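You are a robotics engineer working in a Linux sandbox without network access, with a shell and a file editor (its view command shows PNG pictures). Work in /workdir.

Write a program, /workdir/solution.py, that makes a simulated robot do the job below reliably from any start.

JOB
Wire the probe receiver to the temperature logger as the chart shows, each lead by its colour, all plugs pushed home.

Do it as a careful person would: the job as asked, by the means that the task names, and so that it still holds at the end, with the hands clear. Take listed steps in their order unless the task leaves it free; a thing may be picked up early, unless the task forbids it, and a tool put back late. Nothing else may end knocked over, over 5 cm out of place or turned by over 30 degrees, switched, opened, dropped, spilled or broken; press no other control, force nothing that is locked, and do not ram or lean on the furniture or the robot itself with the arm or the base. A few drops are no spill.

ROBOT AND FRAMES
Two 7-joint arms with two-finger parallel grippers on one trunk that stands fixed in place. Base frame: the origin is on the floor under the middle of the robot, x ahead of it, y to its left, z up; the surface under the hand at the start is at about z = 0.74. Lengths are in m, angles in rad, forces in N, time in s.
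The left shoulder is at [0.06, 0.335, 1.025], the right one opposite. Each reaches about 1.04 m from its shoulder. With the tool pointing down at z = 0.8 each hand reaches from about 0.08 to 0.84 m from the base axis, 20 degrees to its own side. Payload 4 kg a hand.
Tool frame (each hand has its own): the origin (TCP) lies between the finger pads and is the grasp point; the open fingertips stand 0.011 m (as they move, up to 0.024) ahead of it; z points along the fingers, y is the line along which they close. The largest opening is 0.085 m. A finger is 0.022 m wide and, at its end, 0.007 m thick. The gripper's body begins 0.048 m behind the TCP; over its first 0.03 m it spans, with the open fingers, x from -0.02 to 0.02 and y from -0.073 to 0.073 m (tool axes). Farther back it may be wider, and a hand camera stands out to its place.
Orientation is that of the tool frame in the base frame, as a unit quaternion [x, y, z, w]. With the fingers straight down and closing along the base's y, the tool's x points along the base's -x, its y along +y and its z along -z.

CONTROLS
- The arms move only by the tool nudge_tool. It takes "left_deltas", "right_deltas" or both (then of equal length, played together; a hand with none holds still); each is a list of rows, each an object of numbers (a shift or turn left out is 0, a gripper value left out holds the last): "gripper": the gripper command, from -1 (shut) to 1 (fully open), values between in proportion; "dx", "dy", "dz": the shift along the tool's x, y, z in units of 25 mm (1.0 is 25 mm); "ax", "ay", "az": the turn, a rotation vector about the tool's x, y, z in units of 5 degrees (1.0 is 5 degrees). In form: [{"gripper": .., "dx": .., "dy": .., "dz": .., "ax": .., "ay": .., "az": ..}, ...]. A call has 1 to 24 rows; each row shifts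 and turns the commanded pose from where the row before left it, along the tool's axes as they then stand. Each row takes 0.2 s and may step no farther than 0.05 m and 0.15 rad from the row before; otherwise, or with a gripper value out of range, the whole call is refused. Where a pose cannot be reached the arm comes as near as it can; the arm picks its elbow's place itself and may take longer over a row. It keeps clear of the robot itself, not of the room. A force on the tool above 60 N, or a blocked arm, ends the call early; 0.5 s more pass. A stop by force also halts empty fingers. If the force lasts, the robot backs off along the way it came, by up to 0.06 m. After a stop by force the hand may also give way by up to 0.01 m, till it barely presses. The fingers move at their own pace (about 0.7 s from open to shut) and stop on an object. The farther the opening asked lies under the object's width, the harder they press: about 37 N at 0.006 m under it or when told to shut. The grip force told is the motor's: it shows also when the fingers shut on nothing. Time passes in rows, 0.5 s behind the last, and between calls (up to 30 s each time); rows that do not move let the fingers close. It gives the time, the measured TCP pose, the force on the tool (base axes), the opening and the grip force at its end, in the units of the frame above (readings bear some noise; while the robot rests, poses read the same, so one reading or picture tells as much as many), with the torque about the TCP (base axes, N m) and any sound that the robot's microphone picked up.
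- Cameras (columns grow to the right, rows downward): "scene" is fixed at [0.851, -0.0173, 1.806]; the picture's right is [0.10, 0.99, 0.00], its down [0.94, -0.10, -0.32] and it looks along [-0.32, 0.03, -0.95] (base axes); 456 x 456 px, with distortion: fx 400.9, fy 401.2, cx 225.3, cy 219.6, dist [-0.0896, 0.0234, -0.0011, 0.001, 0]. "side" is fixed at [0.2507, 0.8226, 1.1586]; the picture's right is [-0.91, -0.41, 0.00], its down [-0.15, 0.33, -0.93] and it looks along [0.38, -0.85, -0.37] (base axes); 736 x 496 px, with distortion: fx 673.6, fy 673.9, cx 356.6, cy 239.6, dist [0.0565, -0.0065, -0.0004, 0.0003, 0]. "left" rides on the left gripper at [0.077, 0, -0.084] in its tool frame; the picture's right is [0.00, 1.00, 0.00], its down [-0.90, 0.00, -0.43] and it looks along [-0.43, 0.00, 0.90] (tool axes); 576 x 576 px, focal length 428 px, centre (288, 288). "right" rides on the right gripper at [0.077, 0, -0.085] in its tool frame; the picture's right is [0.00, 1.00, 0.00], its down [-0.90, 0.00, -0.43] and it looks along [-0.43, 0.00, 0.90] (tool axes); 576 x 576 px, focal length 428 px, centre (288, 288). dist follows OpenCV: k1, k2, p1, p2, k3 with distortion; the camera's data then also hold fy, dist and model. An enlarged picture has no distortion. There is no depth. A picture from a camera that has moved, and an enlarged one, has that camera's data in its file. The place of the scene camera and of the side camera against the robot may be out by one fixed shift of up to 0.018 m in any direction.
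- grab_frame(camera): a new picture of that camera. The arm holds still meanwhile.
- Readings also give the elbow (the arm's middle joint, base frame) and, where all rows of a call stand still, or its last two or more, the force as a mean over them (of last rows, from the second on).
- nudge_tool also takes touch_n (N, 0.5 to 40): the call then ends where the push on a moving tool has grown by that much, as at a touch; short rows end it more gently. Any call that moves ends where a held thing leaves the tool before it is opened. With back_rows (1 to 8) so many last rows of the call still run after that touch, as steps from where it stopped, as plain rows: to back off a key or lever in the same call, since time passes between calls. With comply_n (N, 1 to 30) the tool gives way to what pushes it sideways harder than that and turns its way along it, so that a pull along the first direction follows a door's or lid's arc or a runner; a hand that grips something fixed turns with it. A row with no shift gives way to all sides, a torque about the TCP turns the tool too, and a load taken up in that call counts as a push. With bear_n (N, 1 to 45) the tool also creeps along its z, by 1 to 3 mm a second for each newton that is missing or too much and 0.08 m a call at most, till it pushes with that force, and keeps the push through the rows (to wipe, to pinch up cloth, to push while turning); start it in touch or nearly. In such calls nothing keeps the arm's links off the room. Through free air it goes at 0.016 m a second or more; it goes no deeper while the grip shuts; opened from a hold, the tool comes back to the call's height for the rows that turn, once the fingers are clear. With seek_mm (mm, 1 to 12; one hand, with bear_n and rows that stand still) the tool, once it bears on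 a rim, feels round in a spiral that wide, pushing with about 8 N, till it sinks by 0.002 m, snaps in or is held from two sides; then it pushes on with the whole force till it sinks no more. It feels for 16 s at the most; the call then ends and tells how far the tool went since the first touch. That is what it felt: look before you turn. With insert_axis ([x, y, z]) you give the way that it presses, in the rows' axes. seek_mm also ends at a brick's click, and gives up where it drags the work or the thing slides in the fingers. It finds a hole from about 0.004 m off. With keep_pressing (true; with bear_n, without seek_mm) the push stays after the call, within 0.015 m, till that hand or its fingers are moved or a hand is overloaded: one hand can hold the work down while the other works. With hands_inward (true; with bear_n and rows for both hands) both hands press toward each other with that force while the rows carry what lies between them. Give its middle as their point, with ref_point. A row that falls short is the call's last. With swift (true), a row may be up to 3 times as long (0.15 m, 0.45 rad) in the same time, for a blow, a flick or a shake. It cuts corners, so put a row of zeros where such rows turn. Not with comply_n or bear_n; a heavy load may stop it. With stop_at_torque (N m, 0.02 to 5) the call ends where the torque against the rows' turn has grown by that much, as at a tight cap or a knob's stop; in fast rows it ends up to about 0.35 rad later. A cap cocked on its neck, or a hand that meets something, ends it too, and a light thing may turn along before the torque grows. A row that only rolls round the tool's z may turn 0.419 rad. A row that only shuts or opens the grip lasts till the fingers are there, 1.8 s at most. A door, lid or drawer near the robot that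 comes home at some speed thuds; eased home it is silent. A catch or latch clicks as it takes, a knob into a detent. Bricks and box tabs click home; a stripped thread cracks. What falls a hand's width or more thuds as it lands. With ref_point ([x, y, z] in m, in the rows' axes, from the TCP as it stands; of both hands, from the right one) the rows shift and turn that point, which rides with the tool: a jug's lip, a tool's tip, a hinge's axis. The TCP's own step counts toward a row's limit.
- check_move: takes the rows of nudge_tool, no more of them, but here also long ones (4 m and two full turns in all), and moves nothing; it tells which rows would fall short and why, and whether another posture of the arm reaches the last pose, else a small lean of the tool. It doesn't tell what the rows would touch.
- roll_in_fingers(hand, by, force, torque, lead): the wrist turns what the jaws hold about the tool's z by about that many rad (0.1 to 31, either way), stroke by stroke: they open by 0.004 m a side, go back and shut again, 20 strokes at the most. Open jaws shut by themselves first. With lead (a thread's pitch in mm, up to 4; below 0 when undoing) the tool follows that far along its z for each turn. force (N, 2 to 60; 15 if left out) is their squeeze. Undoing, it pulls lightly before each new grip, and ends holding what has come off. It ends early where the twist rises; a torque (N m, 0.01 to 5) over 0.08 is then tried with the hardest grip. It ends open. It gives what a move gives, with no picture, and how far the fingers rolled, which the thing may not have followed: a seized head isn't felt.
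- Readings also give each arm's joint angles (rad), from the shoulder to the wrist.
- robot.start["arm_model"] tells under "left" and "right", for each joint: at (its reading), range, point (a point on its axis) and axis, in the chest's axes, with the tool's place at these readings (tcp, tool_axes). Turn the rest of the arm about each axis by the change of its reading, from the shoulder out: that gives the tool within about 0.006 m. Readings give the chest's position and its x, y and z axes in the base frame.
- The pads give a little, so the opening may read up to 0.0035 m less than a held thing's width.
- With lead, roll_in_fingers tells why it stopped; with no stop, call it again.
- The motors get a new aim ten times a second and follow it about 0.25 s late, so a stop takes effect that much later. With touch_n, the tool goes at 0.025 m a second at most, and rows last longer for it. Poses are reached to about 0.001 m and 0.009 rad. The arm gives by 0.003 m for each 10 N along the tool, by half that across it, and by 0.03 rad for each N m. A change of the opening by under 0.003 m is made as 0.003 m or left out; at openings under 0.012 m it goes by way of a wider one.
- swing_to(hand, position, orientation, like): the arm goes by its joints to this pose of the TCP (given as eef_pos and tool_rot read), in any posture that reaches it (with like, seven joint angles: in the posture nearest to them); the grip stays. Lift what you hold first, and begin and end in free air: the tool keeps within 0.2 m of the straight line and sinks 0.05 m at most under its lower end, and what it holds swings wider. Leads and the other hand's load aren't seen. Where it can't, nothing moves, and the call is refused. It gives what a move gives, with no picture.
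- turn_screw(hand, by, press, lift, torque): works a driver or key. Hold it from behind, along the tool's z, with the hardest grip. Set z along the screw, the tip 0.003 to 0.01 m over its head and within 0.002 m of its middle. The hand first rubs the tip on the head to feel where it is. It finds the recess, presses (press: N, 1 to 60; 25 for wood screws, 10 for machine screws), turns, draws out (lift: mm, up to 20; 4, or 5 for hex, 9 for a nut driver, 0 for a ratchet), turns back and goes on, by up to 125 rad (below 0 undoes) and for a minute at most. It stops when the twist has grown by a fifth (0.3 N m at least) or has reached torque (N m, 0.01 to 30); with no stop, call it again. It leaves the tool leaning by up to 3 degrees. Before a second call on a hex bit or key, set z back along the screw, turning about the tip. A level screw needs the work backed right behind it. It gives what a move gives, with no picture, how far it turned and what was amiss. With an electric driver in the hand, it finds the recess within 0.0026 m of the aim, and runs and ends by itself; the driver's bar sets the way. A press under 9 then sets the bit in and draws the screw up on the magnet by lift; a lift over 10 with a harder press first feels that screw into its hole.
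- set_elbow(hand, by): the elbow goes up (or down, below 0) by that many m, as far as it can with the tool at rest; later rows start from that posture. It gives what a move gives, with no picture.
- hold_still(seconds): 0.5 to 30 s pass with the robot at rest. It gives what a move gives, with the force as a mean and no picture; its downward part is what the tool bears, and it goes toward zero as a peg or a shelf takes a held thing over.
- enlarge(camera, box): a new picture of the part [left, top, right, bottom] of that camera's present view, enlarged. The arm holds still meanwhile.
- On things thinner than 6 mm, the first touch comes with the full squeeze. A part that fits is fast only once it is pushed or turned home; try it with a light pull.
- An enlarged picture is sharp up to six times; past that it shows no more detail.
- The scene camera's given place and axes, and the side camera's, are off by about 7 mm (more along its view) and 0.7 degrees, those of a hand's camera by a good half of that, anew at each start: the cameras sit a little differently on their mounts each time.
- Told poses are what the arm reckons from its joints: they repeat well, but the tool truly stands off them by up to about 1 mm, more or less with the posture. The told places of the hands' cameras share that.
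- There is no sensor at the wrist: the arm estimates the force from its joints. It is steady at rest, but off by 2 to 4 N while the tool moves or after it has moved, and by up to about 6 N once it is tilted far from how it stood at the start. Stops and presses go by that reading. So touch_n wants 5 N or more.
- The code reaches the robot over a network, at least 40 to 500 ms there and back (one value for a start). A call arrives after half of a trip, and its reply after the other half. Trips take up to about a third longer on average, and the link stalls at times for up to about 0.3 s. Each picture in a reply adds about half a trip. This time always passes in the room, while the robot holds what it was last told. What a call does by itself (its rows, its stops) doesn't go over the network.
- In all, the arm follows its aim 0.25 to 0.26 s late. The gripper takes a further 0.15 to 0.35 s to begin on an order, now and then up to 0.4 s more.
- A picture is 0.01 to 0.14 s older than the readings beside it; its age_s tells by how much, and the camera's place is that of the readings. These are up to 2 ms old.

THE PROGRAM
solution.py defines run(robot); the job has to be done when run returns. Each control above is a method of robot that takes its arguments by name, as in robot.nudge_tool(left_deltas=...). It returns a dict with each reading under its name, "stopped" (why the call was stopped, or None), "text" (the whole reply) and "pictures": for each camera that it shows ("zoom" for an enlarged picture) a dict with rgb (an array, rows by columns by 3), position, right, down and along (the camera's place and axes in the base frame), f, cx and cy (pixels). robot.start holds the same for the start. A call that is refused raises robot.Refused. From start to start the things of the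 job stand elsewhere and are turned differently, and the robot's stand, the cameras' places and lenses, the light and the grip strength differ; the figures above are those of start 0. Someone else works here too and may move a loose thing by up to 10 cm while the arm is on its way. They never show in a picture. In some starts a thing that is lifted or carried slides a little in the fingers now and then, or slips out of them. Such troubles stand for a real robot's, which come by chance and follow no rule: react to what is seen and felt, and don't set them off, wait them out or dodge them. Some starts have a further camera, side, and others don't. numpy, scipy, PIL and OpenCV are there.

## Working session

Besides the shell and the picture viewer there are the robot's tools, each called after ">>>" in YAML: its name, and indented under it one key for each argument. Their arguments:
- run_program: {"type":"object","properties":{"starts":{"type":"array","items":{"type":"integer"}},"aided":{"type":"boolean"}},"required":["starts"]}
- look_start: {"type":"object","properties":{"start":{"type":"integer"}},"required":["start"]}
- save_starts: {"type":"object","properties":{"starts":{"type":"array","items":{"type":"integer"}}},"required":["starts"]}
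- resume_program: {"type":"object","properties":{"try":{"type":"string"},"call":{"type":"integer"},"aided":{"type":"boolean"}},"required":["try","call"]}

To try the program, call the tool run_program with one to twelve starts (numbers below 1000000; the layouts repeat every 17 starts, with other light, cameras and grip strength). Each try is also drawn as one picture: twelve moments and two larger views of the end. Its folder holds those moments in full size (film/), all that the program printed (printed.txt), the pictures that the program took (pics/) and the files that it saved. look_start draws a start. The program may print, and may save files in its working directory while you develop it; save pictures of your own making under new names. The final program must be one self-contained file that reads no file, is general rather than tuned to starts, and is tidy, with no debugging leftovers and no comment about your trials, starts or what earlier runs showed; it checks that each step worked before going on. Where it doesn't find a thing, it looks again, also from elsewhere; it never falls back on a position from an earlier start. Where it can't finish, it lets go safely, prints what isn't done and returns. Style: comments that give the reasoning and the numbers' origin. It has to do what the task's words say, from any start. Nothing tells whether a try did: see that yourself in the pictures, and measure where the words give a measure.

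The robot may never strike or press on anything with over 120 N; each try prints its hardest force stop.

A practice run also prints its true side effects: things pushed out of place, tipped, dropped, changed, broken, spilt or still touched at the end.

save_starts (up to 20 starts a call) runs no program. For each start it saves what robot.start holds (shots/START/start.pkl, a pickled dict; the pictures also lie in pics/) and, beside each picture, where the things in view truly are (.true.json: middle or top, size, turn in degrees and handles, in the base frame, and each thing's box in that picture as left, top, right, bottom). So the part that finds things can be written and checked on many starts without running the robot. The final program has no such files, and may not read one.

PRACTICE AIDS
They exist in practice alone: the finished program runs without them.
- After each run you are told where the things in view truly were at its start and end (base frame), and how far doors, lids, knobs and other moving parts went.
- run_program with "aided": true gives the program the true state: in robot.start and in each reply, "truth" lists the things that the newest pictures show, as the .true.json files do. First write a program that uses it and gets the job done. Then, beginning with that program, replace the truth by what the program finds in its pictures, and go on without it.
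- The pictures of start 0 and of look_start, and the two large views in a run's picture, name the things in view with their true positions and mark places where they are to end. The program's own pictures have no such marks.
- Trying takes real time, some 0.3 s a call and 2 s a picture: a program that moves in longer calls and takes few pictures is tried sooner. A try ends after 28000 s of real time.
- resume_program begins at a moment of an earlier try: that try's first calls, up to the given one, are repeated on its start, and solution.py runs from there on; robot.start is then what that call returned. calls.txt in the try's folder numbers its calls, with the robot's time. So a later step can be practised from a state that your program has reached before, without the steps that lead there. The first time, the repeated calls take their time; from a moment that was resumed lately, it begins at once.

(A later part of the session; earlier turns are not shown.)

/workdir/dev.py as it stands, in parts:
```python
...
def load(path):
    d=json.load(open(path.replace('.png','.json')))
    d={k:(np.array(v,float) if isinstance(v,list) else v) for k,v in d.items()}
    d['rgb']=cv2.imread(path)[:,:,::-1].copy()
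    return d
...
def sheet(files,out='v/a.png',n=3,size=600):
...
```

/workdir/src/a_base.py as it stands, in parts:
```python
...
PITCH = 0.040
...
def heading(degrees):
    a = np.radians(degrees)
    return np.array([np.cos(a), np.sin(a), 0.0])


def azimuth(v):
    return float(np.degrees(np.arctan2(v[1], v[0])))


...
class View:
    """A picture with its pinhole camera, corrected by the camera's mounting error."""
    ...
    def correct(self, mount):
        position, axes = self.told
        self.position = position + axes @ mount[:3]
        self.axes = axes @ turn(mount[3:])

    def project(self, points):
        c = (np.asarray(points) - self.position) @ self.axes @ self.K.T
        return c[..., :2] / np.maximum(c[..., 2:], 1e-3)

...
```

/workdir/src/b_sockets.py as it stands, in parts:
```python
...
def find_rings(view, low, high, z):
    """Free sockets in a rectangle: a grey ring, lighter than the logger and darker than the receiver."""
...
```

```bash
cd /workdir && ls && ls runs && cat src/a_base.py src/b_sockets.py src/m_arm.py && cat dev.py
```

```text
dev.py
kin0.py
lib0.py
pics
runs
shots
solution.py
src
start0
t1.py
v
002_start0
003_start0
004_start0
005_start0
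006_start0
007_start0
008_start0
009_start0
009_start1
009_start12
009_start15
009_start2
009_start3
009_start5
009_start9
import cv2
import numpy as np
from scipy.optimize import least_squares, linear_sum_assignment
from scipy.spatial.transform import Rotation

UP = np.array([0.0, 0.0, 1.0])
HANDS = ("left", "right")
OTHER = {"left": "right", "right": "left"}
SIDE = {"left": 1.0, "right": -1.0}

TABLE_Z = 0.74
BOX_HEIGHT = 0.041
SOCKETS = 7
PITCH = 0.040
RING_RADIUS = 0.010
CAMERA_AT = np.array([0.077, 0.0, -0.084])


def unit(v):
    v = np.asarray(v, float)
    return v / np.linalg.norm(v)


def heading(degrees):
    a = np.radians(degrees)
    return np.array([np.cos(a), np.sin(a), 0.0])


def azimuth(v):
    return float(np.degrees(np.arctan2(v[1], v[0])))


def wrap(degrees, about=0.0):
    return (degrees - about + 180.0) % 360.0 - 180.0 + about


def turn(rotvec):
    return Rotation.from_rotvec(rotvec).as_matrix()


def rotvec(matrix):
    return Rotation.from_matrix(matrix).as_rotvec()


def tool_axes(yaw, lean=0.0):
    """Fingers down with the camera toward `yaw`; `lean` lays the wrist over to that side."""
    side, a = heading(yaw), np.radians(lean)
    z = -UP * np.cos(a) - side * np.sin(a)
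    x = side * np.cos(a) - UP * np.sin(a)
    return np.column_stack([x, np.cross(z, x), z])


class View:
    """A picture with its pinhole camera, corrected by the camera's mounting error."""

    def __init__(self, picture, mount=np.zeros(6), hand=None):
        self.hand = hand
        self.K = np.array([[picture["f"], 0, picture["cx"]],
                           [0, picture.get("fy", picture["f"]), picture["cy"]], [0, 0, 1.0]])
        self.rgb = np.ascontiguousarray(picture["rgb"])
        if picture.get("dist") is not None:
            self.rgb = cv2.undistort(self.rgb, self.K, np.asarray(picture["dist"], float))
        # The told centre counts from the picture's corner, OpenCV from the first pixel's middle.
        self.K[:2, 2] -= 0.5
        u, _, vt = np.linalg.svd(np.column_stack([picture[k] for k in ("right", "down", "along")]))
        self.told = np.asarray(picture["position"], float), u @ vt
        self.correct(mount)

    def correct(self, mount):
        position, axes = self.told
        self.position = position + axes @ mount[:3]
        self.axes = axes @ turn(mount[3:])

    def project(self, points):
        c = (np.asarray(points) - self.position) @ self.axes @ self.K.T
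        return c[..., :2] / np.maximum(c[..., 2:], 1e-3)

    def ray(self, pixels):
        pixels = np.asarray(pixels, float)
        d = np.concatenate([pixels, np.ones(pixels.shape[:-1] + (1,))], -1)
        d = d @ np.linalg.inv(self.K).T @ self.axes.T
        return d / np.linalg.norm(d, axis=-1, keepdims=True)

    def at_height(self, pixels, z):
        d = self.ray(pixels)
        return self.position + d * (z - self.position[2]) / d[..., 2:]

    def flatten(self, origin, across, down, size, image=None):
        """Resamples the plane whose pixel (column, row) lies at origin + column*across + row*down."""
        H = self.K @ self.axes.T @ np.column_stack([across, down, origin - self.position])
        flags = cv2.INTER_LINEAR | cv2.WARP_INVERSE_MAP
        flat = cv2.warpPerspective(self.rgb if image is None else image, H, size, flags=flags)
        seen = cv2.warpPerspective(np.full(self.rgb.shape[:2], 255, np.uint8), H, size, flags=flags) == 255
        columns, rows = np.arange(size[0]), np.arange(size[1])[:, None]
        return flat, seen & (H[2, 0] * columns + H[2, 1] * rows + H[2, 2] > 0)


class Plan:
    """A level rectangle seen from above, upright for the robot: x runs up, y to the left."""

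    def __init__(self, low, high, z, step):
        self.origin = np.array([high[0], high[1], z])
        self.across, self.down = np.array([0, -step, 0.0]), np.array([-step, 0, 0.0])
        self.size = int((high[1] - low[1]) / step) + 1, int((high[0] - low[0]) / step) + 1
        self.step = step

    def draw(self, view, image=None):
        return view.flatten(self.origin, self.across, self.down, self.size, image)

    def place(self, pixels):
        pixels = np.asarray(pixels, float)
        return self.origin + pixels[..., :1] * self.across + pixels[..., 1:] * self.down

    def pixel(self, points):
        d = self.origin - np.asarray(points, float)
        return np.stack([d[..., 1], d[..., 0]], -1) / self.step


def sample(image, pixels):
    """Bilinear samples of an image at an array of (column, row)."""
    flat = np.asarray(pixels, np.float32).reshape(-1, 2)
    count = len(flat)
    flat = np.concatenate([flat, np.zeros((-count % 1024, 2), np.float32)]).reshape(-1, 1024, 2)
    got = cv2.remap(image, flat, None, cv2.INTER_LINEAR, borderMode=cv2.BORDER_REPLICATE)
    return got.reshape((-1,) + image.shape[2:])[:count].reshape(np.shape(pixels)[:-1] + image.shape[2:])


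def grey(rgb):
    return rgb.astype(np.float32).mean(-1)


def peaks(score, least, spacing):
    """(column, row) of the local maxima of a score map, the best first."""
    top = cv2.dilate(score, np.ones((spacing, spacing), np.uint8))
    rows, columns = np.nonzero((score >= top) & (score > least))
    return np.column_stack([columns, rows])[np.argsort(-score[rows, columns])]


# ---------------------------------------------------------------- sockets

def fit_ring(image, centre, radius, sign):
    """Fits a circle to the rim of a socket's ring; None if too little of it is there."""
    angles = np.linspace(0, 2 * np.pi, 48, endpoint=False)
    spokes = np.column_stack([np.cos(angles), np.sin(angles)])
    radii = radius * np.linspace(0.72, 1.28, 29)
    for _ in range(2):
        profile = sample(image, centre + spokes[:, None] * radii[:, None])
        step = sign * (profile[:, :-2] - profile[:, 2:])
        weight = np.maximum(step - 0.5 * step.max(1, keepdims=True), 0) + 1e-9
        rim = centre + spokes * ((weight @ radii[1:-1]) / weight.sum(1))[:, None]
        clear = step.max(1) > 0.3 * np.median(step.max(1))
        good = clear
        for limit in (0.15, 0.08, 0.05):
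            if good.sum() < 30:
                return None
            a = np.column_stack([2 * rim, np.ones(len(rim))])
            x, y, c = np.linalg.lstsq(a[good], (rim[good] ** 2).sum(1), rcond=None)[0]
            centre, found = np.array([x, y]), np.sqrt(c + x * x + y * y)
            good = clear & (abs(np.linalg.norm(rim - centre, axis=1) - found) < limit * radius)
    return (centre, found) if good.sum() >= 32 and abs(found / radius - 1) < 0.14 else None


def find_rings(view, low, high, z):
    """Free sockets in a rectangle: a grey ring, lighter than the logger and darker than the receiver."""
    plan = Plan(low, high, z, 0.0007)
    flat, seen = plan.draw(view)
    image = cv2.GaussianBlur(grey(flat), (0, 0), 0.7)
    radius = RING_RADIUS / plan.step
    half = int(1.25 * radius)
    r = np.hypot(*np.mgrid[-half:half + 1, -half:half + 1]) / radius
    inside = cv2.erode(seen.astype(np.uint8), np.ones((2 * half + 1,) * 2, np.uint8))[half:-half, half:-half]
    rings = []
    for box, sign, around in (("logger", 1, 0.3), ("receiver", -1, 1.9)):
        template = np.where(r < 0.22, 0.3, np.where(r < 1, 1.0, around)).astype(np.float32)
        score = cv2.matchTemplate(image, cv2.GaussianBlur(template, (0, 0), 1.0), cv2.TM_CCOEFF_NORMED)
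        for peak in peaks(score * inside, 0.55, int(2 * radius))[:20]:
            ring = fit_ring(image, peak + float(half), radius, sign)
            if ring is None:
                continue
            patch = cv2.getRectSubPix(image, (2 * half + 1,) * 2, tuple(ring[0]))
            face, rim = np.median(patch[(r > 0.45) & (r < 0.8)]), np.median(patch[(r > 1.1) & (r < 1.25)])
            if sign * (face - rim) > 0.15 * max(face, rim) and patch[r < 0.25].min() < 0.93 * face:
                place = plan.place(ring[0])
                rings.append(dict(box=box, place=place, pixel=view.project(place), radius=ring[1] * plan.step))
    return rings


# ---------------------------------------------------------------- moving

class Arms:
    """The two arms: turns lists of poses into rows, and keeps the latest readings."""

    def __init__(self, robot):
        self.robot = robot
        self.reading = robot.start
        self.aim = {hand: self.pose(hand) for hand in HANDS}
        self.mount = {hand: np.zeros(6) for hand in HANDS}

    def pose(self, hand):
        return (np.array(self.reading[hand + "_eef_pos"], float),
                Rotation.from_quat(self.reading[hand + "_tool_rot"]).as_matrix())

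    def width(self, hand):
        return self.reading[hand + "_grip_width"]

    def look(self, hand, box=None):
        if box is None:
            picture = self.robot.grab_frame(camera=hand)["pictures"][hand]
        else:
            picture = self.robot.enlarge(camera=hand, box=[int(b) for b in box])["pictures"]["zoom"]
        return View(picture, self.mount[hand], hand)

    @staticmethod
    def row(a, b):
        shift = a[1].T @ (b[0] - a[0]) / 0.025
        spin = np.degrees(rotvec(a[1].T @ b[1])) / 5
        return dict(zip(("dx", "dy", "dz", "ax", "ay", "az"), map(float, np.r_[shift, spin])))

    def move(self, paths, step=0.04, spin=0.13, opening=None, **options):
        """Plays {hand: [pose, ...]} together, leg by leg; tells whether the last poses were reached."""
        tracks = {hand: [self.aim[hand]] for hand in paths}
        for leg in zip(*paths.values()):
            starts = [track[-1] for track in tracks.values()]
            turns = [rotvec(a[1].T @ b[1]) for a, b in zip(starts, leg)]
            count = max(max(np.linalg.norm(b[0] - a[0]) / step, np.linalg.norm(w) / spin)
                        for a, b, w in zip(starts, leg, turns))
            count = max(1, int(np.ceil(count)))
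            for track, a, b, w in zip(tracks.values(), starts, leg, turns):
                track += [(a[0] + (b[0] - a[0]) * k / count, a[1] @ turn(w * k / count))
                          for k in range(1, count + 1)]
        total = len(next(iter(tracks.values()))) - 1
        for first in range(0, total, 24):
            last = min(first + 24, total)
            rows = {hand + "_deltas": [self.row(track[k], track[k + 1]) for k in range(first, last)]
                    for hand, track in tracks.items()}
            if opening is not None:
                for some in rows.values():
                    some[0]["gripper"] = grip_command(opening)
            self.reading = self.robot.nudge_tool(**rows, **options)
            self.trace(paths, tracks, last)
            reached = not self.reading["stopped"] and "out of reach" not in self.reading["text"]
            for hand, track in tracks.items():
                position, axes = self.pose(hand)
                near = (np.linalg.norm(position - track[last][0]) < 0.003
                        and np.linalg.norm(rotvec(axes.T @ track[last][1])) < 0.02)
                self.aim[hand] = track[last] if reached and near else (position, axes)
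            if not reached:
                return False
        return True

    def grip(self, hand, opening):
        self.reading = self.robot.nudge_tool(**{hand + "_deltas": [{"gripper": grip_command(opening)}]})
        self.trace([hand])

    def trace(self, hands, tracks=None, last=None):  # DEV
        r = self.reading  # DEV
        extra = [l for l in r["text"].split("\n") if not l.startswith(("clock", "left_", "right_", "chest", "left joints", "right joints"))]  # DEV
        for h in hands:  # DEV
            p = self.pose(h)[0]  # DEV
            e = "" if tracks is None else ((p - tracks[h][last][0]) * 1000).round(1)  # DEV
            print("   t", r["clock"], h, p, e, "F", r[h + "_wrist_force"], "w", r[h + "_grip_width"], "q", np.round(r[h + "_joint angles"], 2), "elb", r[h + "_elbow"][2], extra or "")  # DEV


def grip_command(opening):
    return float(np.clip(2 * opening / 0.085 - 1, -1, 1))
import json,cv2,numpy as np,pickle,glob
def load(path):
    d=json.load(open(path.replace('.png','.json')))
    d={k:(np.array(v,float) if isinstance(v,list) else v) for k,v in d.items()}
    d['rgb']=cv2.imread(path)[:,:,::-1].copy()
    return d
def ray(p,u,v):
    d=p['right']*(u-p['cx'])/p['f']+p['down']*(v-p['cy'])/p['f']+p['along']
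    return d/np.linalg.norm(d)
def tri(obs):
    A=np.zeros((3,3));b=np.zeros(3)
    for p,u,v in obs:
        d=ray(p,u,v);M=np.eye(3)-np.outer(d,d);A+=M;b+=M@p['position']
    return np.linalg.solve(A,b)
def onz(p,u,v,z):
    d=ray(p,u,v);return p['position']+d*(z-p['position'][2])/d[2]
def sheet(files,out='v/a.png',n=3,size=600):
    ims=[]
    for f in files:
        im=cv2.imread(f) if isinstance(f,str) else f
        h,w=im.shape[:2];s=size/max(h,w)
        im=cv2.resize(im,None,fx=s,fy=s,interpolation=cv2.INTER_AREA if s<1 else cv2.INTER_CUBIC)
        c=np.zeros((size,size,3),np.uint8);c[:im.shape[0],:im.shape[1]]=im[:size,:size]
        if isinstance(f,str): cv2.putText(c,f.split('/')[-1][:-4],(5,18),0,0.55,(0,255,255),1,cv2.LINE_AA)
        ims.append(c)
    while len(ims)%n: ims.append(ims[0]*0)
    cv2.imwrite(out,np.vstack([np.hstack(ims[i:i+n]) for i in range(0,len(ims),n)]))
```

```bash
cd /workdir && ls src && cat kin0.py && tail -80 solution.py && ls runs/009_start0 runs/009_start0/pics
```

```text
a_base.py
b_sockets.py
m_arm.py
from lib0 import *
def rotm(a,t):
    K=np.array([[0,-a[2],a[1]],[a[2],0,-a[0]],[-a[1],a[0],0]])
    return np.eye(3)+np.sin(t)*K+(1-np.cos(t))*K@K
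class Arm:
    def __init__(s,start,h):
        m=start['arm_model'][h]; c=np.array(start['chest position'])
        s.q0=np.array(m['at']);s.lim=np.array(m['range'])
        s.pt=np.array(m['point'])+c;s.ax=np.array([unit(a) for a in m['axis']])
        s.tcp=np.array(m['tcp'])+c;s.R=np.array(m['tool_axes']).T
    def fk(s,q):
        R=np.eye(3);t=np.zeros(3);P=[];A=[]
        for i in range(7):
            P.append(R@s.pt[i]+t);A.append(R@s.ax[i])
            Q=rotm(s.ax[i],q[i]-s.q0[i]);t=t+R@(s.pt[i]-Q@s.pt[i]);R=R@Q
        return R@s.tcp+t,R@s.R,np.array(P),np.array(A)
    def ik(s,p,R,q,pref=None,n=80):
        q=np.array(q,float)
        for k in range(n):
            t,Q,P,A=s.fk(q)
            e=np.r_[p-t,0.3*Rot.from_matrix(R@Q.T).as_rotvec()]
            J=np.vstack([np.cross(A,t-P).T,0.3*A.T])
            Ji=J.T@np.linalg.inv(J@J.T+1e-4*np.eye(6))
            d=Ji@e
            if pref is not None and k<n-15: d+=(np.eye(7)-Ji@J)@(pref-q)*0.3
            d*=min(1,0.3/max(abs(d).max(),1e-9))
            q=np.clip(q+d,s.lim[:,0],s.lim[:,1])
            if abs(d).max()<1e-4: break
        return q,np.linalg.norm(e)
        return self.reading[hand + "_grip_width"]

    def look(self, hand, box=None):
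        if box is None:
            picture = self.robot.grab_frame(camera=hand)["pictures"][hand]
        else:
            picture = self.robot.enlarge(camera=hand, box=[int(b) for b in box])["pictures"]["zoom"]
        return View(picture, self.mount[hand], hand)

    @staticmethod
    def row(a, b):
        shift = a[1].T @ (b[0] - a[0]) / 0.025
        spin = np.degrees(rotvec(a[1].T @ b[1])) / 5
        return dict(zip(("dx", "dy", "dz", "ax", "ay", "az"), map(float, np.r_[shift, spin])))

    def move(self, paths, step=0.04, spin=0.13, opening=None, **options):
        """Plays {hand: [pose, ...]} together, leg by leg; tells whether the last poses were reached."""
        tracks = {hand: [self.aim[hand]] for hand in paths}
        for leg in zip(*paths.values()):
            starts = [track[-1] for track in tracks.values()]
            turns = [rotvec(a[1].T @ b[1]) for a, b in zip(starts, leg)]
            count = max(max(np.linalg.norm(b[0] - a[0]) / step, np.linalg.norm(w) / spin)
                        for a, b, w in zip(starts, leg, turns))
            count = max(1, int(np.ceil(count)))
            for track, a, b, w in zip(tracks.values(), starts, leg, turns):
                track += [(a[0] + (b[0] - a[0]) * k / count, a[1] @ turn(w * k / count))
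                          for k in range(1, count + 1)]
        total = len(next(iter(tracks.values()))) - 1
        for first in range(0, total, 24):
            last = min(first + 24, total)
            rows = {hand + "_deltas": [self.row(track[k], track[k + 1]) for k in range(first, last)]
                    for hand, track in tracks.items()}
            if opening is not None:
                for some in rows.values():
                    some[0]["gripper"] = grip_command(opening)
            self.reading = self.robot.nudge_tool(**rows, **options)
            self.trace(paths, tracks, last)
            reached = not self.reading["stopped"] and "out of reach" not in self.reading["text"]
            for hand, track in tracks.items():
                position, axes = self.pose(hand)
                near = (np.linalg.norm(position - track[last][0]) < 0.003
                        and np.linalg.norm(rotvec(axes.T @ track[last][1])) < 0.02)
                self.aim[hand] = track[last] if reached and near else (position, axes)
            if not reached:
                return False
        return True

    def grip(self, hand, opening):
        self.reading = self.robot.nudge_tool(**{hand + "_deltas": [{"gripper": grip_command(opening)}]})
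        self.trace([hand])

    def trace(self, hands, tracks=None, last=None):  # DEV
        r = self.reading  # DEV
        extra = [l for l in r["text"].split("\n") if not l.startswith(("clock", "left_", "right_", "chest", "left joints", "right joints"))]  # DEV
        for h in hands:  # DEV
            p = self.pose(h)[0]  # DEV
            e = "" if tracks is None else ((p - tracks[h][last][0]) * 1000).round(1)  # DEV
            print("   t", r["clock"], h, p, e, "F", r[h + "_wrist_force"], "w", r[h + "_grip_width"], "q", np.round(r[h + "_joint angles"], 2), "elb", r[h + "_elbow"][2], extra or "")  # DEV


def grip_command(opening):
    return float(np.clip(2 * opening / 0.085 - 1, -1, 1))
np.set_printoptions(precision=4,suppress=True,linewidth=200)
def run(robot):
    A=Arms(robot)
    rings=[r for h in HANDS for r in find_rings(View(robot.start['pictures'][h]),(0.4,-0.35),(0.85,0.35),0.781)]
    print(len(rings))
    c=np.mean([r['place'] for r in rings],0) if len(rings)>6 else np.array([0.62,-0.02,0.781])
    P=np.array
    def eye(target,yaw,lean,dist):
        R=tool_axes(yaw,lean);d=R@P([-0.43,0,0.903])
        return target-dist*d-R@CAMERA_AT,R
    A.move({'left':[(P([0.45,0.33,1.05]),tool_axes(180))],'right':[(P([0.45,-0.2,1.05]),tool_axes(180))]})
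    A.look('left')
    for p in (eye(c,180,0,0.30),(P([c[0]-0.09,c[1],0.97]),tool_axes(180,35)),eye(c+[0.03,0,0],180,35,0.26),eye(c,100,0,0.30),eye(c,20,-10,0.32)):
        A.move({'right':[p]});A.look('right')
    A.move({'right':[eye(P([0.62,-0.32,0.74]),0,-10,0.42)]});A.look('right')
    for p in (eye(c,270,0,0.30),eye(c,360,-10,0.30),eye(c,90,0,0.30),eye(c,90,35,0.26)):
        A.move({'left':[p]});A.look('left')
    A.move({'left':[eye(P([0.62,0.30,0.74]),0,-10,0.42)]});A.look('left')
runs/009_start0:
calls.txt
film
film.png
pics
printed.txt
solution.py

runs/009_start0/pics:
000_left.json
000_left.png
000_right.json
000_right.png
000_scene.json
000_scene.png
000_side.json
000_side.png
002_left.json
002_left.png
004_right.json
004_right.png
007_right.json
007_right.png
009_right.json
009_right.png
011_right.json
011_right.png
014_right.json
014_right.png
016_right.json
016_right.png
019_left.json
019_left.png
021_left.json
021_left.png
024_left.json
024_left.png
026_left.json
026_left.png
029_left.json
029_left.png
```

```bash
cd /workdir && python -c "
from dev import *
sheet(sorted(glob.glob('runs/009_start0/pics/*.png'))[:1]+sorted(glob.glob('runs/009_start0/pics/*.png'))[2:3]+sorted(glob.glob('runs/009_start0/pics/*.png'))[4:],n=4,size=480)
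"
```

```text
(no output)
```

View /workdir/v/a.png

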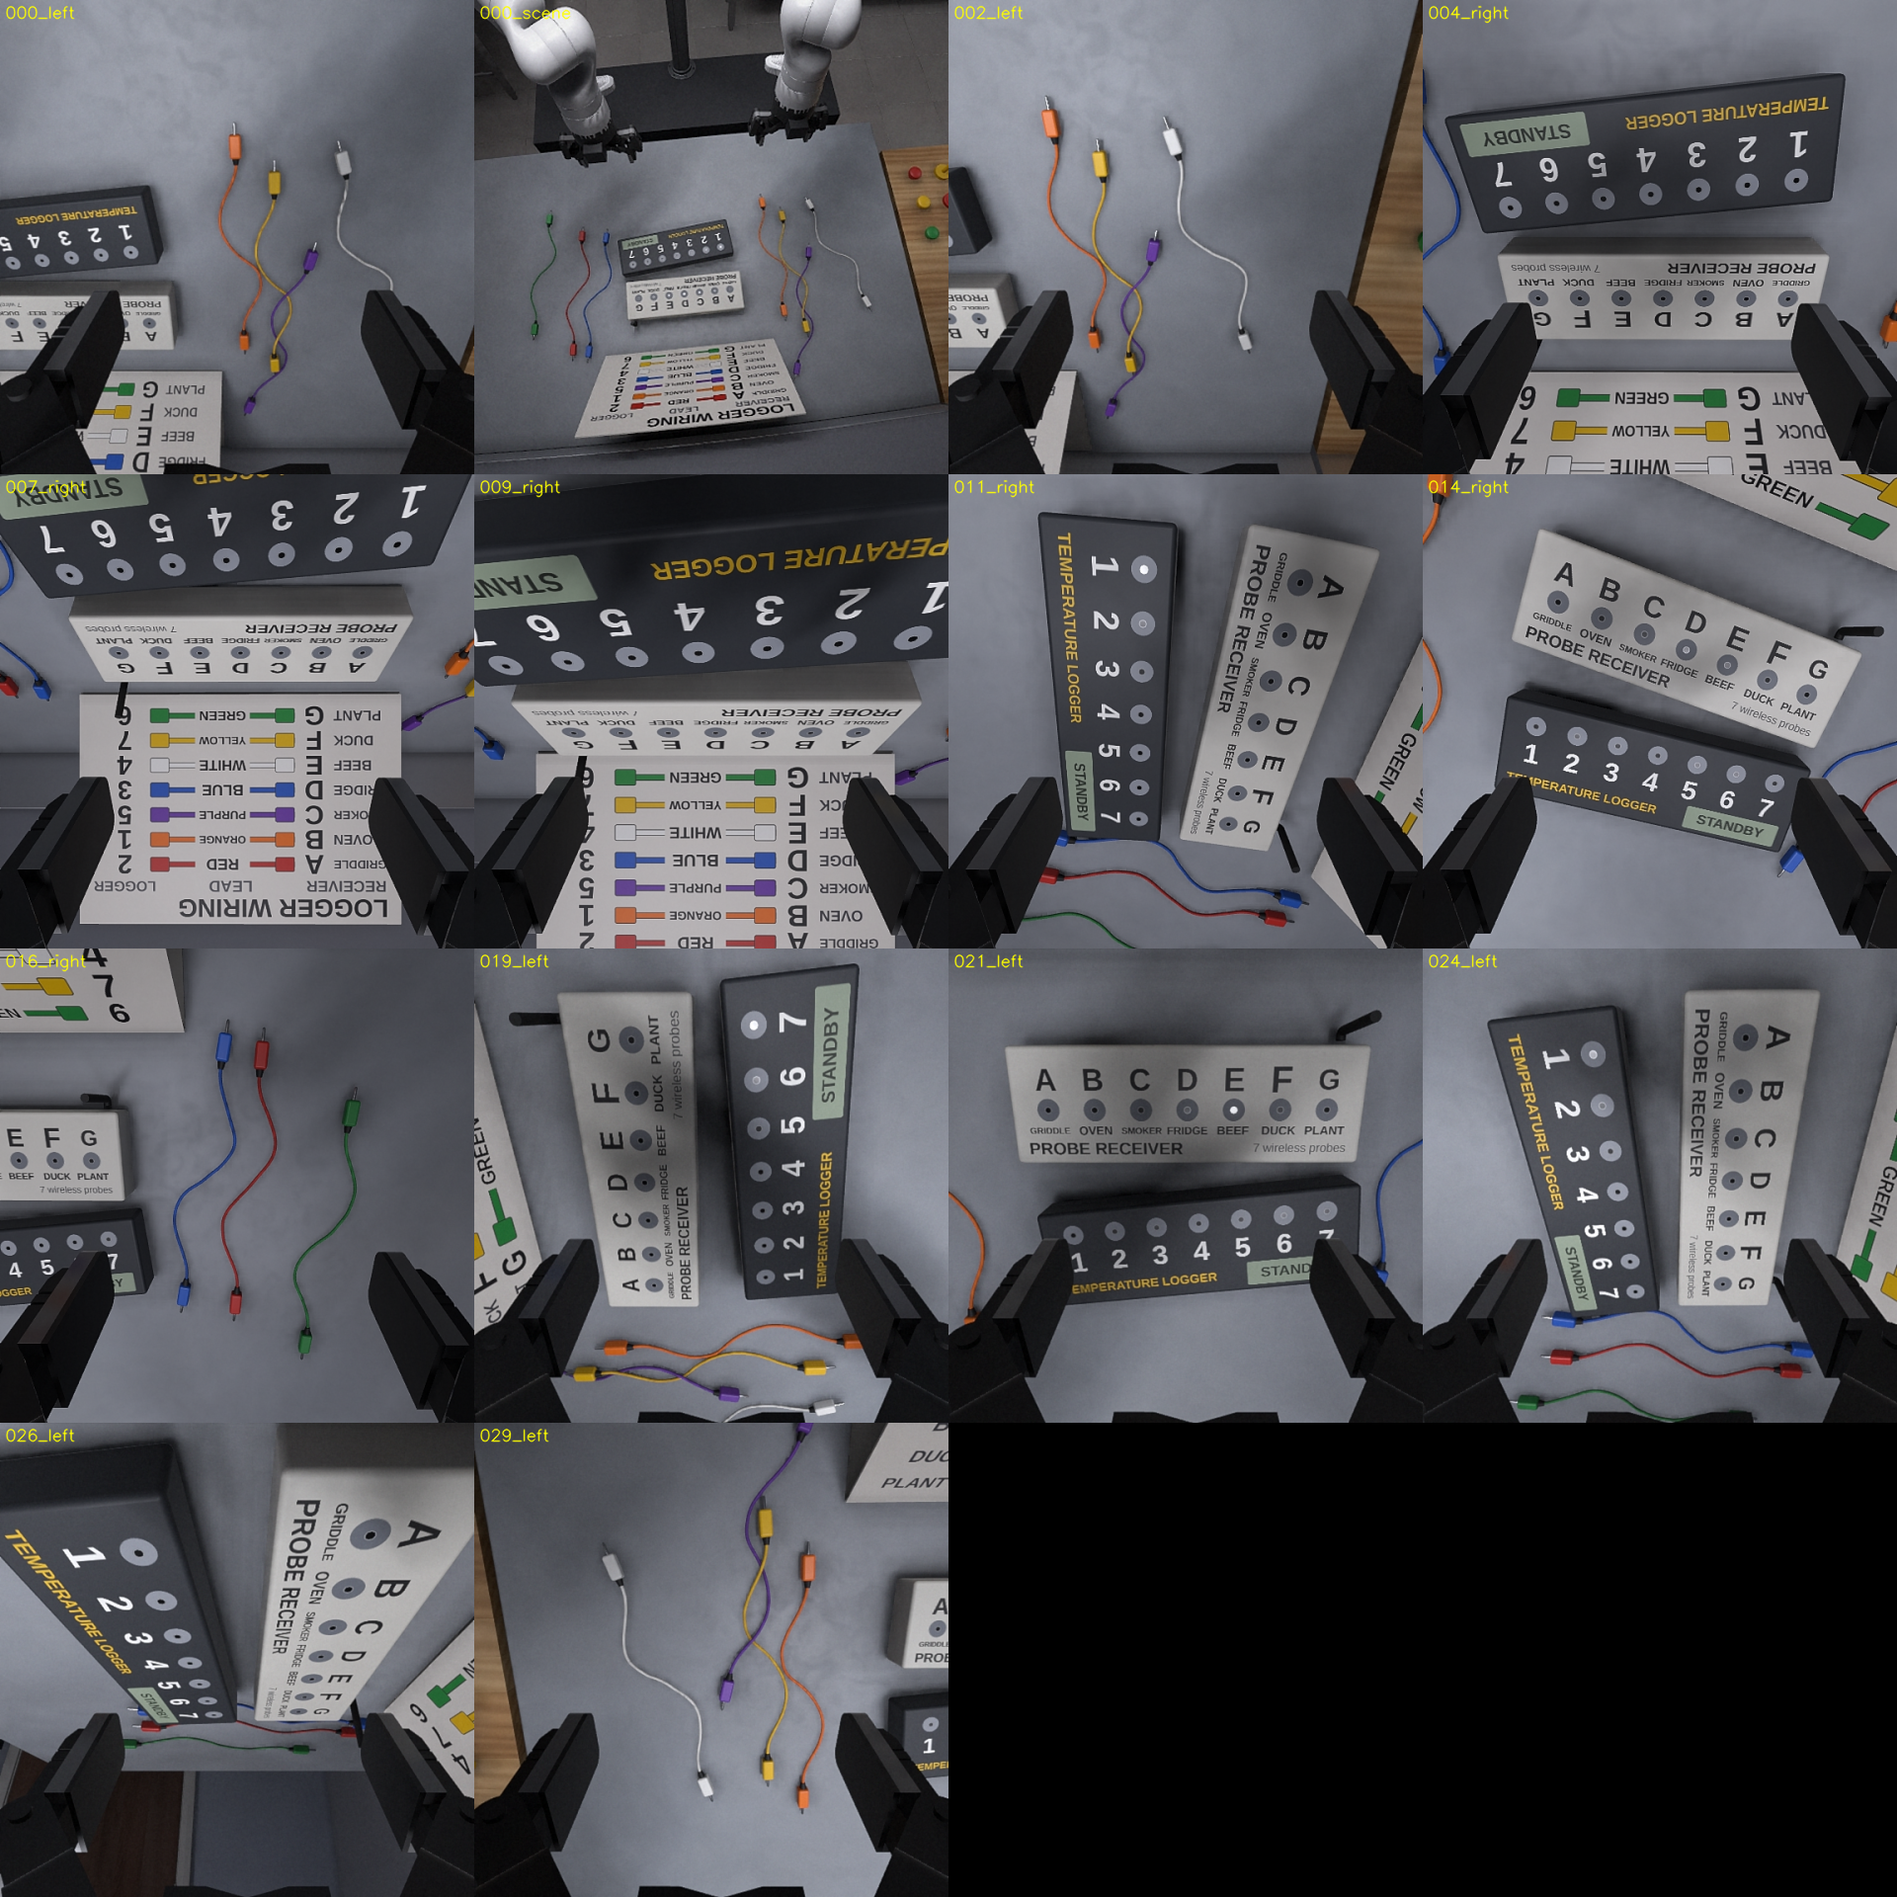

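```bash
cd /workdir && sed -i 's/RING_RADIUS = 0.010/RING_RADIUS = 0.009/' src/a_base.py && cat > t2.py <<'EOF'
from dev import *
import sys
exec(open('src/a_base.py').read()+open('src/b_sockets.py').read().replace(' and patch[r < 0.25].min() < 0.93 * face',''))
np.set_printoptions(precision=4,suppress=True,linewidth=200)
def row(p):
    return p[:3]+np.arange(-3,4)[:,None]*PITCH*heading(p[3]-90)
def first_row(rings):
    P=np.array([r['place'] for r in rings]);best=None
    for a in P:
      for b in P:
        d=np.linalg.norm(a-b)
        if d<0.1 or b[1]>a[1]: continue
        u=(b-a)/d
        for k in range(7):
            pts=a+(np.arange(7)-k)[:,None]*PITCH*u
            D=np.linalg.norm(pts[:,None]-P,axis=2)
            s=np.maximum(0,1-(D.min(0)/0.012)**2).sum()
            if best is None or s>best[0]: best=(s,np.r_[pts[3],azimuth(u)+90])
    return best[1]
for S in (0,2,3,5,12,15,1,9):
    fs=[f for f in sorted(glob.glob(f'runs/009_start{S}/pics/*.png')) if 'left' in f or 'right' in f]
    V=[View(load(f),hand='left' if 'left' in f else 'right') for f in fs]
    obs=[(v,r) for v in V for r in find_rings(v,(0.45,-0.3),(0.85,0.3),0.781)]
    rows={b:first_row([r for v,r in obs if r['box']==b]) for b in ('logger','receiver')}
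    O=[]
    for v,r in obs:
        d=np.linalg.norm(row(rows[r['box']])-r['place'],axis=1)
        if d.min()<0.016: O.append((v,r['box'],d.argmin(),r['pixel']))
    for half in (0,0.5):
      def res(x,pr=True):
        for v in V: v.correct(x[:6] if v.hand=='left' else x[6:12])
        R={'logger':row(x[12:16]),'receiver':row(x[16:20])}
        e=np.concatenate([v.project(R[b][k])+half-px for v,b,k,px in O])/0.4
        return np.r_[e,x[:12]/np.tile([.004]*3+[.007]*3,2)]
      s=least_squares(res,np.r_[np.zeros(12),rows['logger'],rows['receiver']],loss='soft_l1',x_scale=np.r_[[.001]*12,[.001,.001,.001,.1]*2])
      x=s.x;e=res(x)[:-12].reshape(-1,2)*0.4
      print(S,half,len(obs),len(O),'rms',np.sqrt((e**2).mean()).round(3),'L',(x[:3]*1000).round(1),np.degrees(x[3:6]).round(2),'R',(x[6:9]*1000).round(1),np.degrees(x[9:12]).round(2),x[12:20])
    print('   ',[ (f.split('/')[-1][:5],sum(o[0] is v for o in O),e[[o[0] is v for o in O]].mean(0).round(1).tolist()) for f,v in zip(fs,V) if any(o[0] is v for o in O)])
EOF
python t2.py
```

```text
0 0 165 154 rms 3.029 L [ -6.   -1.7 -16.5] [-0.66  0.56  0.33] R [-0.8  2.2 -8.2] [ 0.71 -0.33 -0.1 ] [ 0.5585 -0.0603  0.7806  5.955   0.6622 -0.0498  0.7806  0.1466]
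0 0.5 165 154 rms 3.027 L [ -5.9  -1.6 -16.6] [-0.72  0.6   0.33] R [-0.7  2.3 -8.3] [ 0.65 -0.28 -0.1 ] [ 0.5585 -0.0603  0.7806  5.9532  0.6622 -0.0498  0.7806  0.1451]
    [('000_l', 8, [3.2, -1.6]), ('000_r', 12, [-3.2, -0.5]), ('002_l', 1, [10.0, -0.3]), ('004_r', 14, [-0.5, -0.3]), ('007_r', 14, [-0.2, 5.5]), ('009_r', 14, [-0.2, -0.2]), ('011_r', 14, [0.3, 0.9]), ('014_r', 14, [1.2, -0.1]), ('016_r', 6, [13.5, -1.5]), ('019_l', 14, [0.2, 0.8]), ('021_l', 13, [-0.7, 1.2]), ('024_l', 14, [-0.4, -0.3]), ('026_l', 14, [0.4, -0.7]), ('029_l', 2, [-18.2, -1.1])]
2 0 159 146 rms 2.849 L [ 3.6 -3.9 -7.3] [-0.59  0.08  0.6 ] R [ 2.   1.7 -9.3] [ 0.26 -0.36 -0.14] [ 0.5598 -0.0432  0.7803  1.5644  0.6711 -0.034   0.7801  0.4539]
2 0.5 159 146 rms 2.843 L [ 3.6 -3.9 -7.3] [-0.65  0.14  0.6 ] R [ 2.1  1.8 -9.3] [ 0.2  -0.31 -0.15] [ 0.5598 -0.0432  0.7804  1.5646  0.6711 -0.034   0.7801  0.4565]
    [('000_l', 3, [11.7, -1.0]), ('000_r', 13, [-2.0, -0.8]), ('004_r', 14, [-0.6, -0.2]), ('007_r', 14, [-0.1, 5.2]), ('009_r', 13, [0.2, -0.3]), ('011_r', 14, [0.2, 0.1]), ('014_r', 14, [0.6, 0.3]), ('017_r', 4, [14.8, -0.5]), ('019_l', 14, [0.0, 0.5]), ('022_l', 13, [-0.3, 0.3]), ('024_l', 14, [0.2, -0.1]), ('027_l', 14, [-0.1, -0.6]), ('029_l', 2, [-15.9, -2.1])]
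3 0 163 148 rms 2.973 L [ -6.2  -4.9 -10.1] [-0.69  1.05  0.45] R [  0.4  -0.2 -13.1] [ 0.17 -0.64 -0.12] [ 0.6154 -0.0247  0.7802 -0.0397  0.7124 -0.0119  0.7798 -0.904 ]
3 0.5 163 148 rms 2.971 L [ -6.1  -4.9 -10.1] [-0.75  1.1   0.45] R [  0.5   0.  -13.2] [ 0.13 -0.59 -0.12] [ 0.6154 -0.0247  0.7803 -0.0381  0.7124 -0.0119  0.7798 -0.9093]
    [('000_l', 4, [6.3, -1.7]), ('000_r', 12, [-4.4, -0.7]), ('002_l', 1, [7.6, -2.1]), ('004_r', 14, [0.0, 0.5]), ('007_r', 14, [-0.1, 4.7]), ('009_r', 13, [-0.4, -0.2]), ('012_r', 14, [1.3, -0.0]), ('014_r', 14, [0.9, -0.9]), ('017_r', 4, [14.7, -0.2]), ('019_l', 14, [1.3, 1.0]), ('022_l', 14, [-0.2, 1.7]), ('024_l', 14, [-1.0, -0.2]), ('027_l', 14, [-0.6, -1.1]), ('029_l', 2, [-17.2, 0.3])]
5 0 161 149 rms 3.035 L [ -4.9  -7.4 -12.4] [-0.57  1.26  0.63] R [ -0.3  -0.5 -10.5] [ 0.15 -0.48  0.01] [ 0.5755 -0.0254  0.7788  0.2962  0.6913 -0.0327  0.7787  0.8441]
5 0.5 161 149 rms 3.033 L [ -4.8  -7.3 -12.5] [-0.63  1.31  0.63] R [ -0.3  -0.4 -10.5] [ 0.09 -0.43  0.  ] [ 0.5755 -0.0254  0.7789  0.3004  0.6913 -0.0327  0.7788  0.8398]
    [('000_l', 6, [2.7, -1.0]), ('000_r', 11, [-5.3, -0.2]), ('002_l', 2, [6.7, -2.0]), ('004_r', 13, [-0.1, 0.6]), ('006_r', 14, [-0.0, 4.8]), ('009_r', 12, [-0.0, -0.3]), ('011_r', 14, [0.6, -0.6]), ('014_r', 14, [-0.3, -0.6]), ('016_r', 5, [12.1, -0.5]), ('019_l', 14, [0.6, 0.0]), ('021_l', 13, [-0.0, 1.6]), ('024_l', 14, [-1.3, 0.7]), ('026_l', 14, [-0.6, -1.0]), ('029_l', 3, [-17.8, -0.2])]
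12 0 160 147 rms 2.703 L [ -3.2  -3.2 -15.1] [-0.22  0.77  0.02] R [-0.5  1.1 -8.4] [ 0.11 -0.23 -0.37] [ 0.5705 -0.0833  0.7795 -0.3096  0.6723 -0.0881  0.7798  2.686 ]
12 0.5 160 147 rms 2.697 L [ -3.2  -3.1 -15.2] [-0.27  0.82  0.  ] R [-0.5  1.1 -8.4] [ 0.05 -0.16 -0.37] [ 0.5705 -0.0832  0.7795 -0.296   0.6723 -0.0881  0.7798  2.6994]
    [('000_l', 8, [3.9, -1.1]), ('000_r', 7, [-9.5, -1.8]), ('004_r', 13, [-0.0, -0.6]), ('007_r', 14, [0.3, 4.1]), ('009_r', 14, [0.3, -0.2]), ('011_r', 14, [-0.7, 0.1]), ('014_r', 14, [-0.0, 0.9]), ('016_r', 8, [10.4, -0.6]), ('019_l', 14, [-1.7, 1.0]), ('021_l', 13, [0.0, -0.7]), ('024_l', 14, [-0.2, 1.0]), ('026_l', 14, [1.2, -0.3])]
15 0 155 146 rms 2.643 L [ -4.5  -3.8 -14. ] [-0.45  0.38  0.35] R [  0.9   2.2 -23.4] [ 0.21 -0.44 -0.47] [ 0.6071 -0.0518  0.7806  0.0541  0.7155 -0.0548  0.7797 -0.4728]
15 0.5 155 146 rms 2.636 L [ -4.5  -3.6 -14.1] [-0.5   0.44  0.35] R [  1.    2.4 -23.5] [ 0.16 -0.39 -0.47] [ 0.6071 -0.0518  0.7806  0.0564  0.7155 -0.0548  0.7798 -0.4841]
    [('000_l', 2, [10.6, -3.0]), ('000_r', 12, [-2.3, -0.7]), ('002_l', 2, [9.7, -1.9]), ('004_r', 12, [-0.2, 0.8]), ('007_r', 14, [0.0, 4.5]), ('009_r', 14, [0.2, -0.3]), ('011_r', 14, [0.3, -0.3]), ('014_r', 14, [-0.2, -0.8]), ('016_r', 6, [11.1, 0.2]), ('019_l', 14, [0.3, 0.2]), ('021_l', 13, [0.4, 0.7]), ('024_l', 14, [-0.6, 0.3]), ('026_l', 14, [-0.6, -1.5]), ('029_l', 1, [-17.2, -0.9])]
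1 0 162 148 rms 2.549 L [ -2.    0.6 -15.3] [-0.45  0.63  0.18] R [ -6.8  -1.2 -11.5] [ 0.14  0.84 -0.2 ] [ 0.5572 -0.034   0.7789  1.962   0.6599 -0.0562  0.7801 -0.9619]
1 0.5 162 148 rms 2.547 L [ -2.    0.7 -15.4] [-0.51  0.68  0.19] R [ -6.8  -1.2 -11.5] [ 0.08  0.9  -0.19] [ 0.5572 -0.034   0.7789  1.9614  0.6599 -0.0562  0.7801 -0.9698]
    [('000_l', 3, [3.0, -3.0]), ('000_r', 14, [-4.7, -0.0]), ('002_l', 2, [4.5, -2.5]), ('004_r', 14, [-0.6, -0.0]), ('007_r', 14, [-0.1, 3.9]), ('009_r', 13, [-0.2, -0.2]), ('011_r', 14, [0.4, 0.1]), ('014_r', 13, [1.0, -0.2]), ('017_r', 6, [11.6, -3.0]), ('019_l', 8, [1.6, 2.3]), ('021_l', 9, [0.2, 1.7]), ('024_l', 10, [0.4, 1.0]), ('026_l', 14, [-1.0, -0.4]), ('029_l', 14, [-0.9, -0.3])]
9 0 143 132 rms 2.987 L [-7.4 -9.1 -0.6] [-1.5   1.22  0.6 ] R [ -1.    2.5 -19.4] [-0.   -0.53 -0.27] [0.6177 0.061  0.7795 0.23   0.7147 0.0363 0.7795 4.7797]
9 0.5 143 132 rms 2.991 L [-7.3 -9.  -0.7] [-1.55  1.27  0.61] R [ -0.9   2.6 -19.5] [-0.05 -0.48 -0.26] [0.6177 0.061  0.7796 0.2193 0.7147 0.0363 0.7796 4.7779]
    [('000_l', 1, [6.9, -3.2]), ('000_r', 10, [-2.4, -0.5]), ('002_l', 5, [2.4, -3.4]), ('004_r', 12, [-0.2, 0.0]), ('007_r', 14, [-0.1, 3.1]), ('009_r', 12, [-1.2, -1.1]), ('012_r', 14, [1.2, 0.4]), ('014_r', 13, [2.3, -0.1]), ('019_l', 8, [3.9, 0.2]), ('021_l', 8, [3.7, 0.7]), ('024_l', 14, [-1.1, -2.1]), ('026_l', 14, [1.0, -0.1]), ('029_l', 7, [-10.5, 0.2])]
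```

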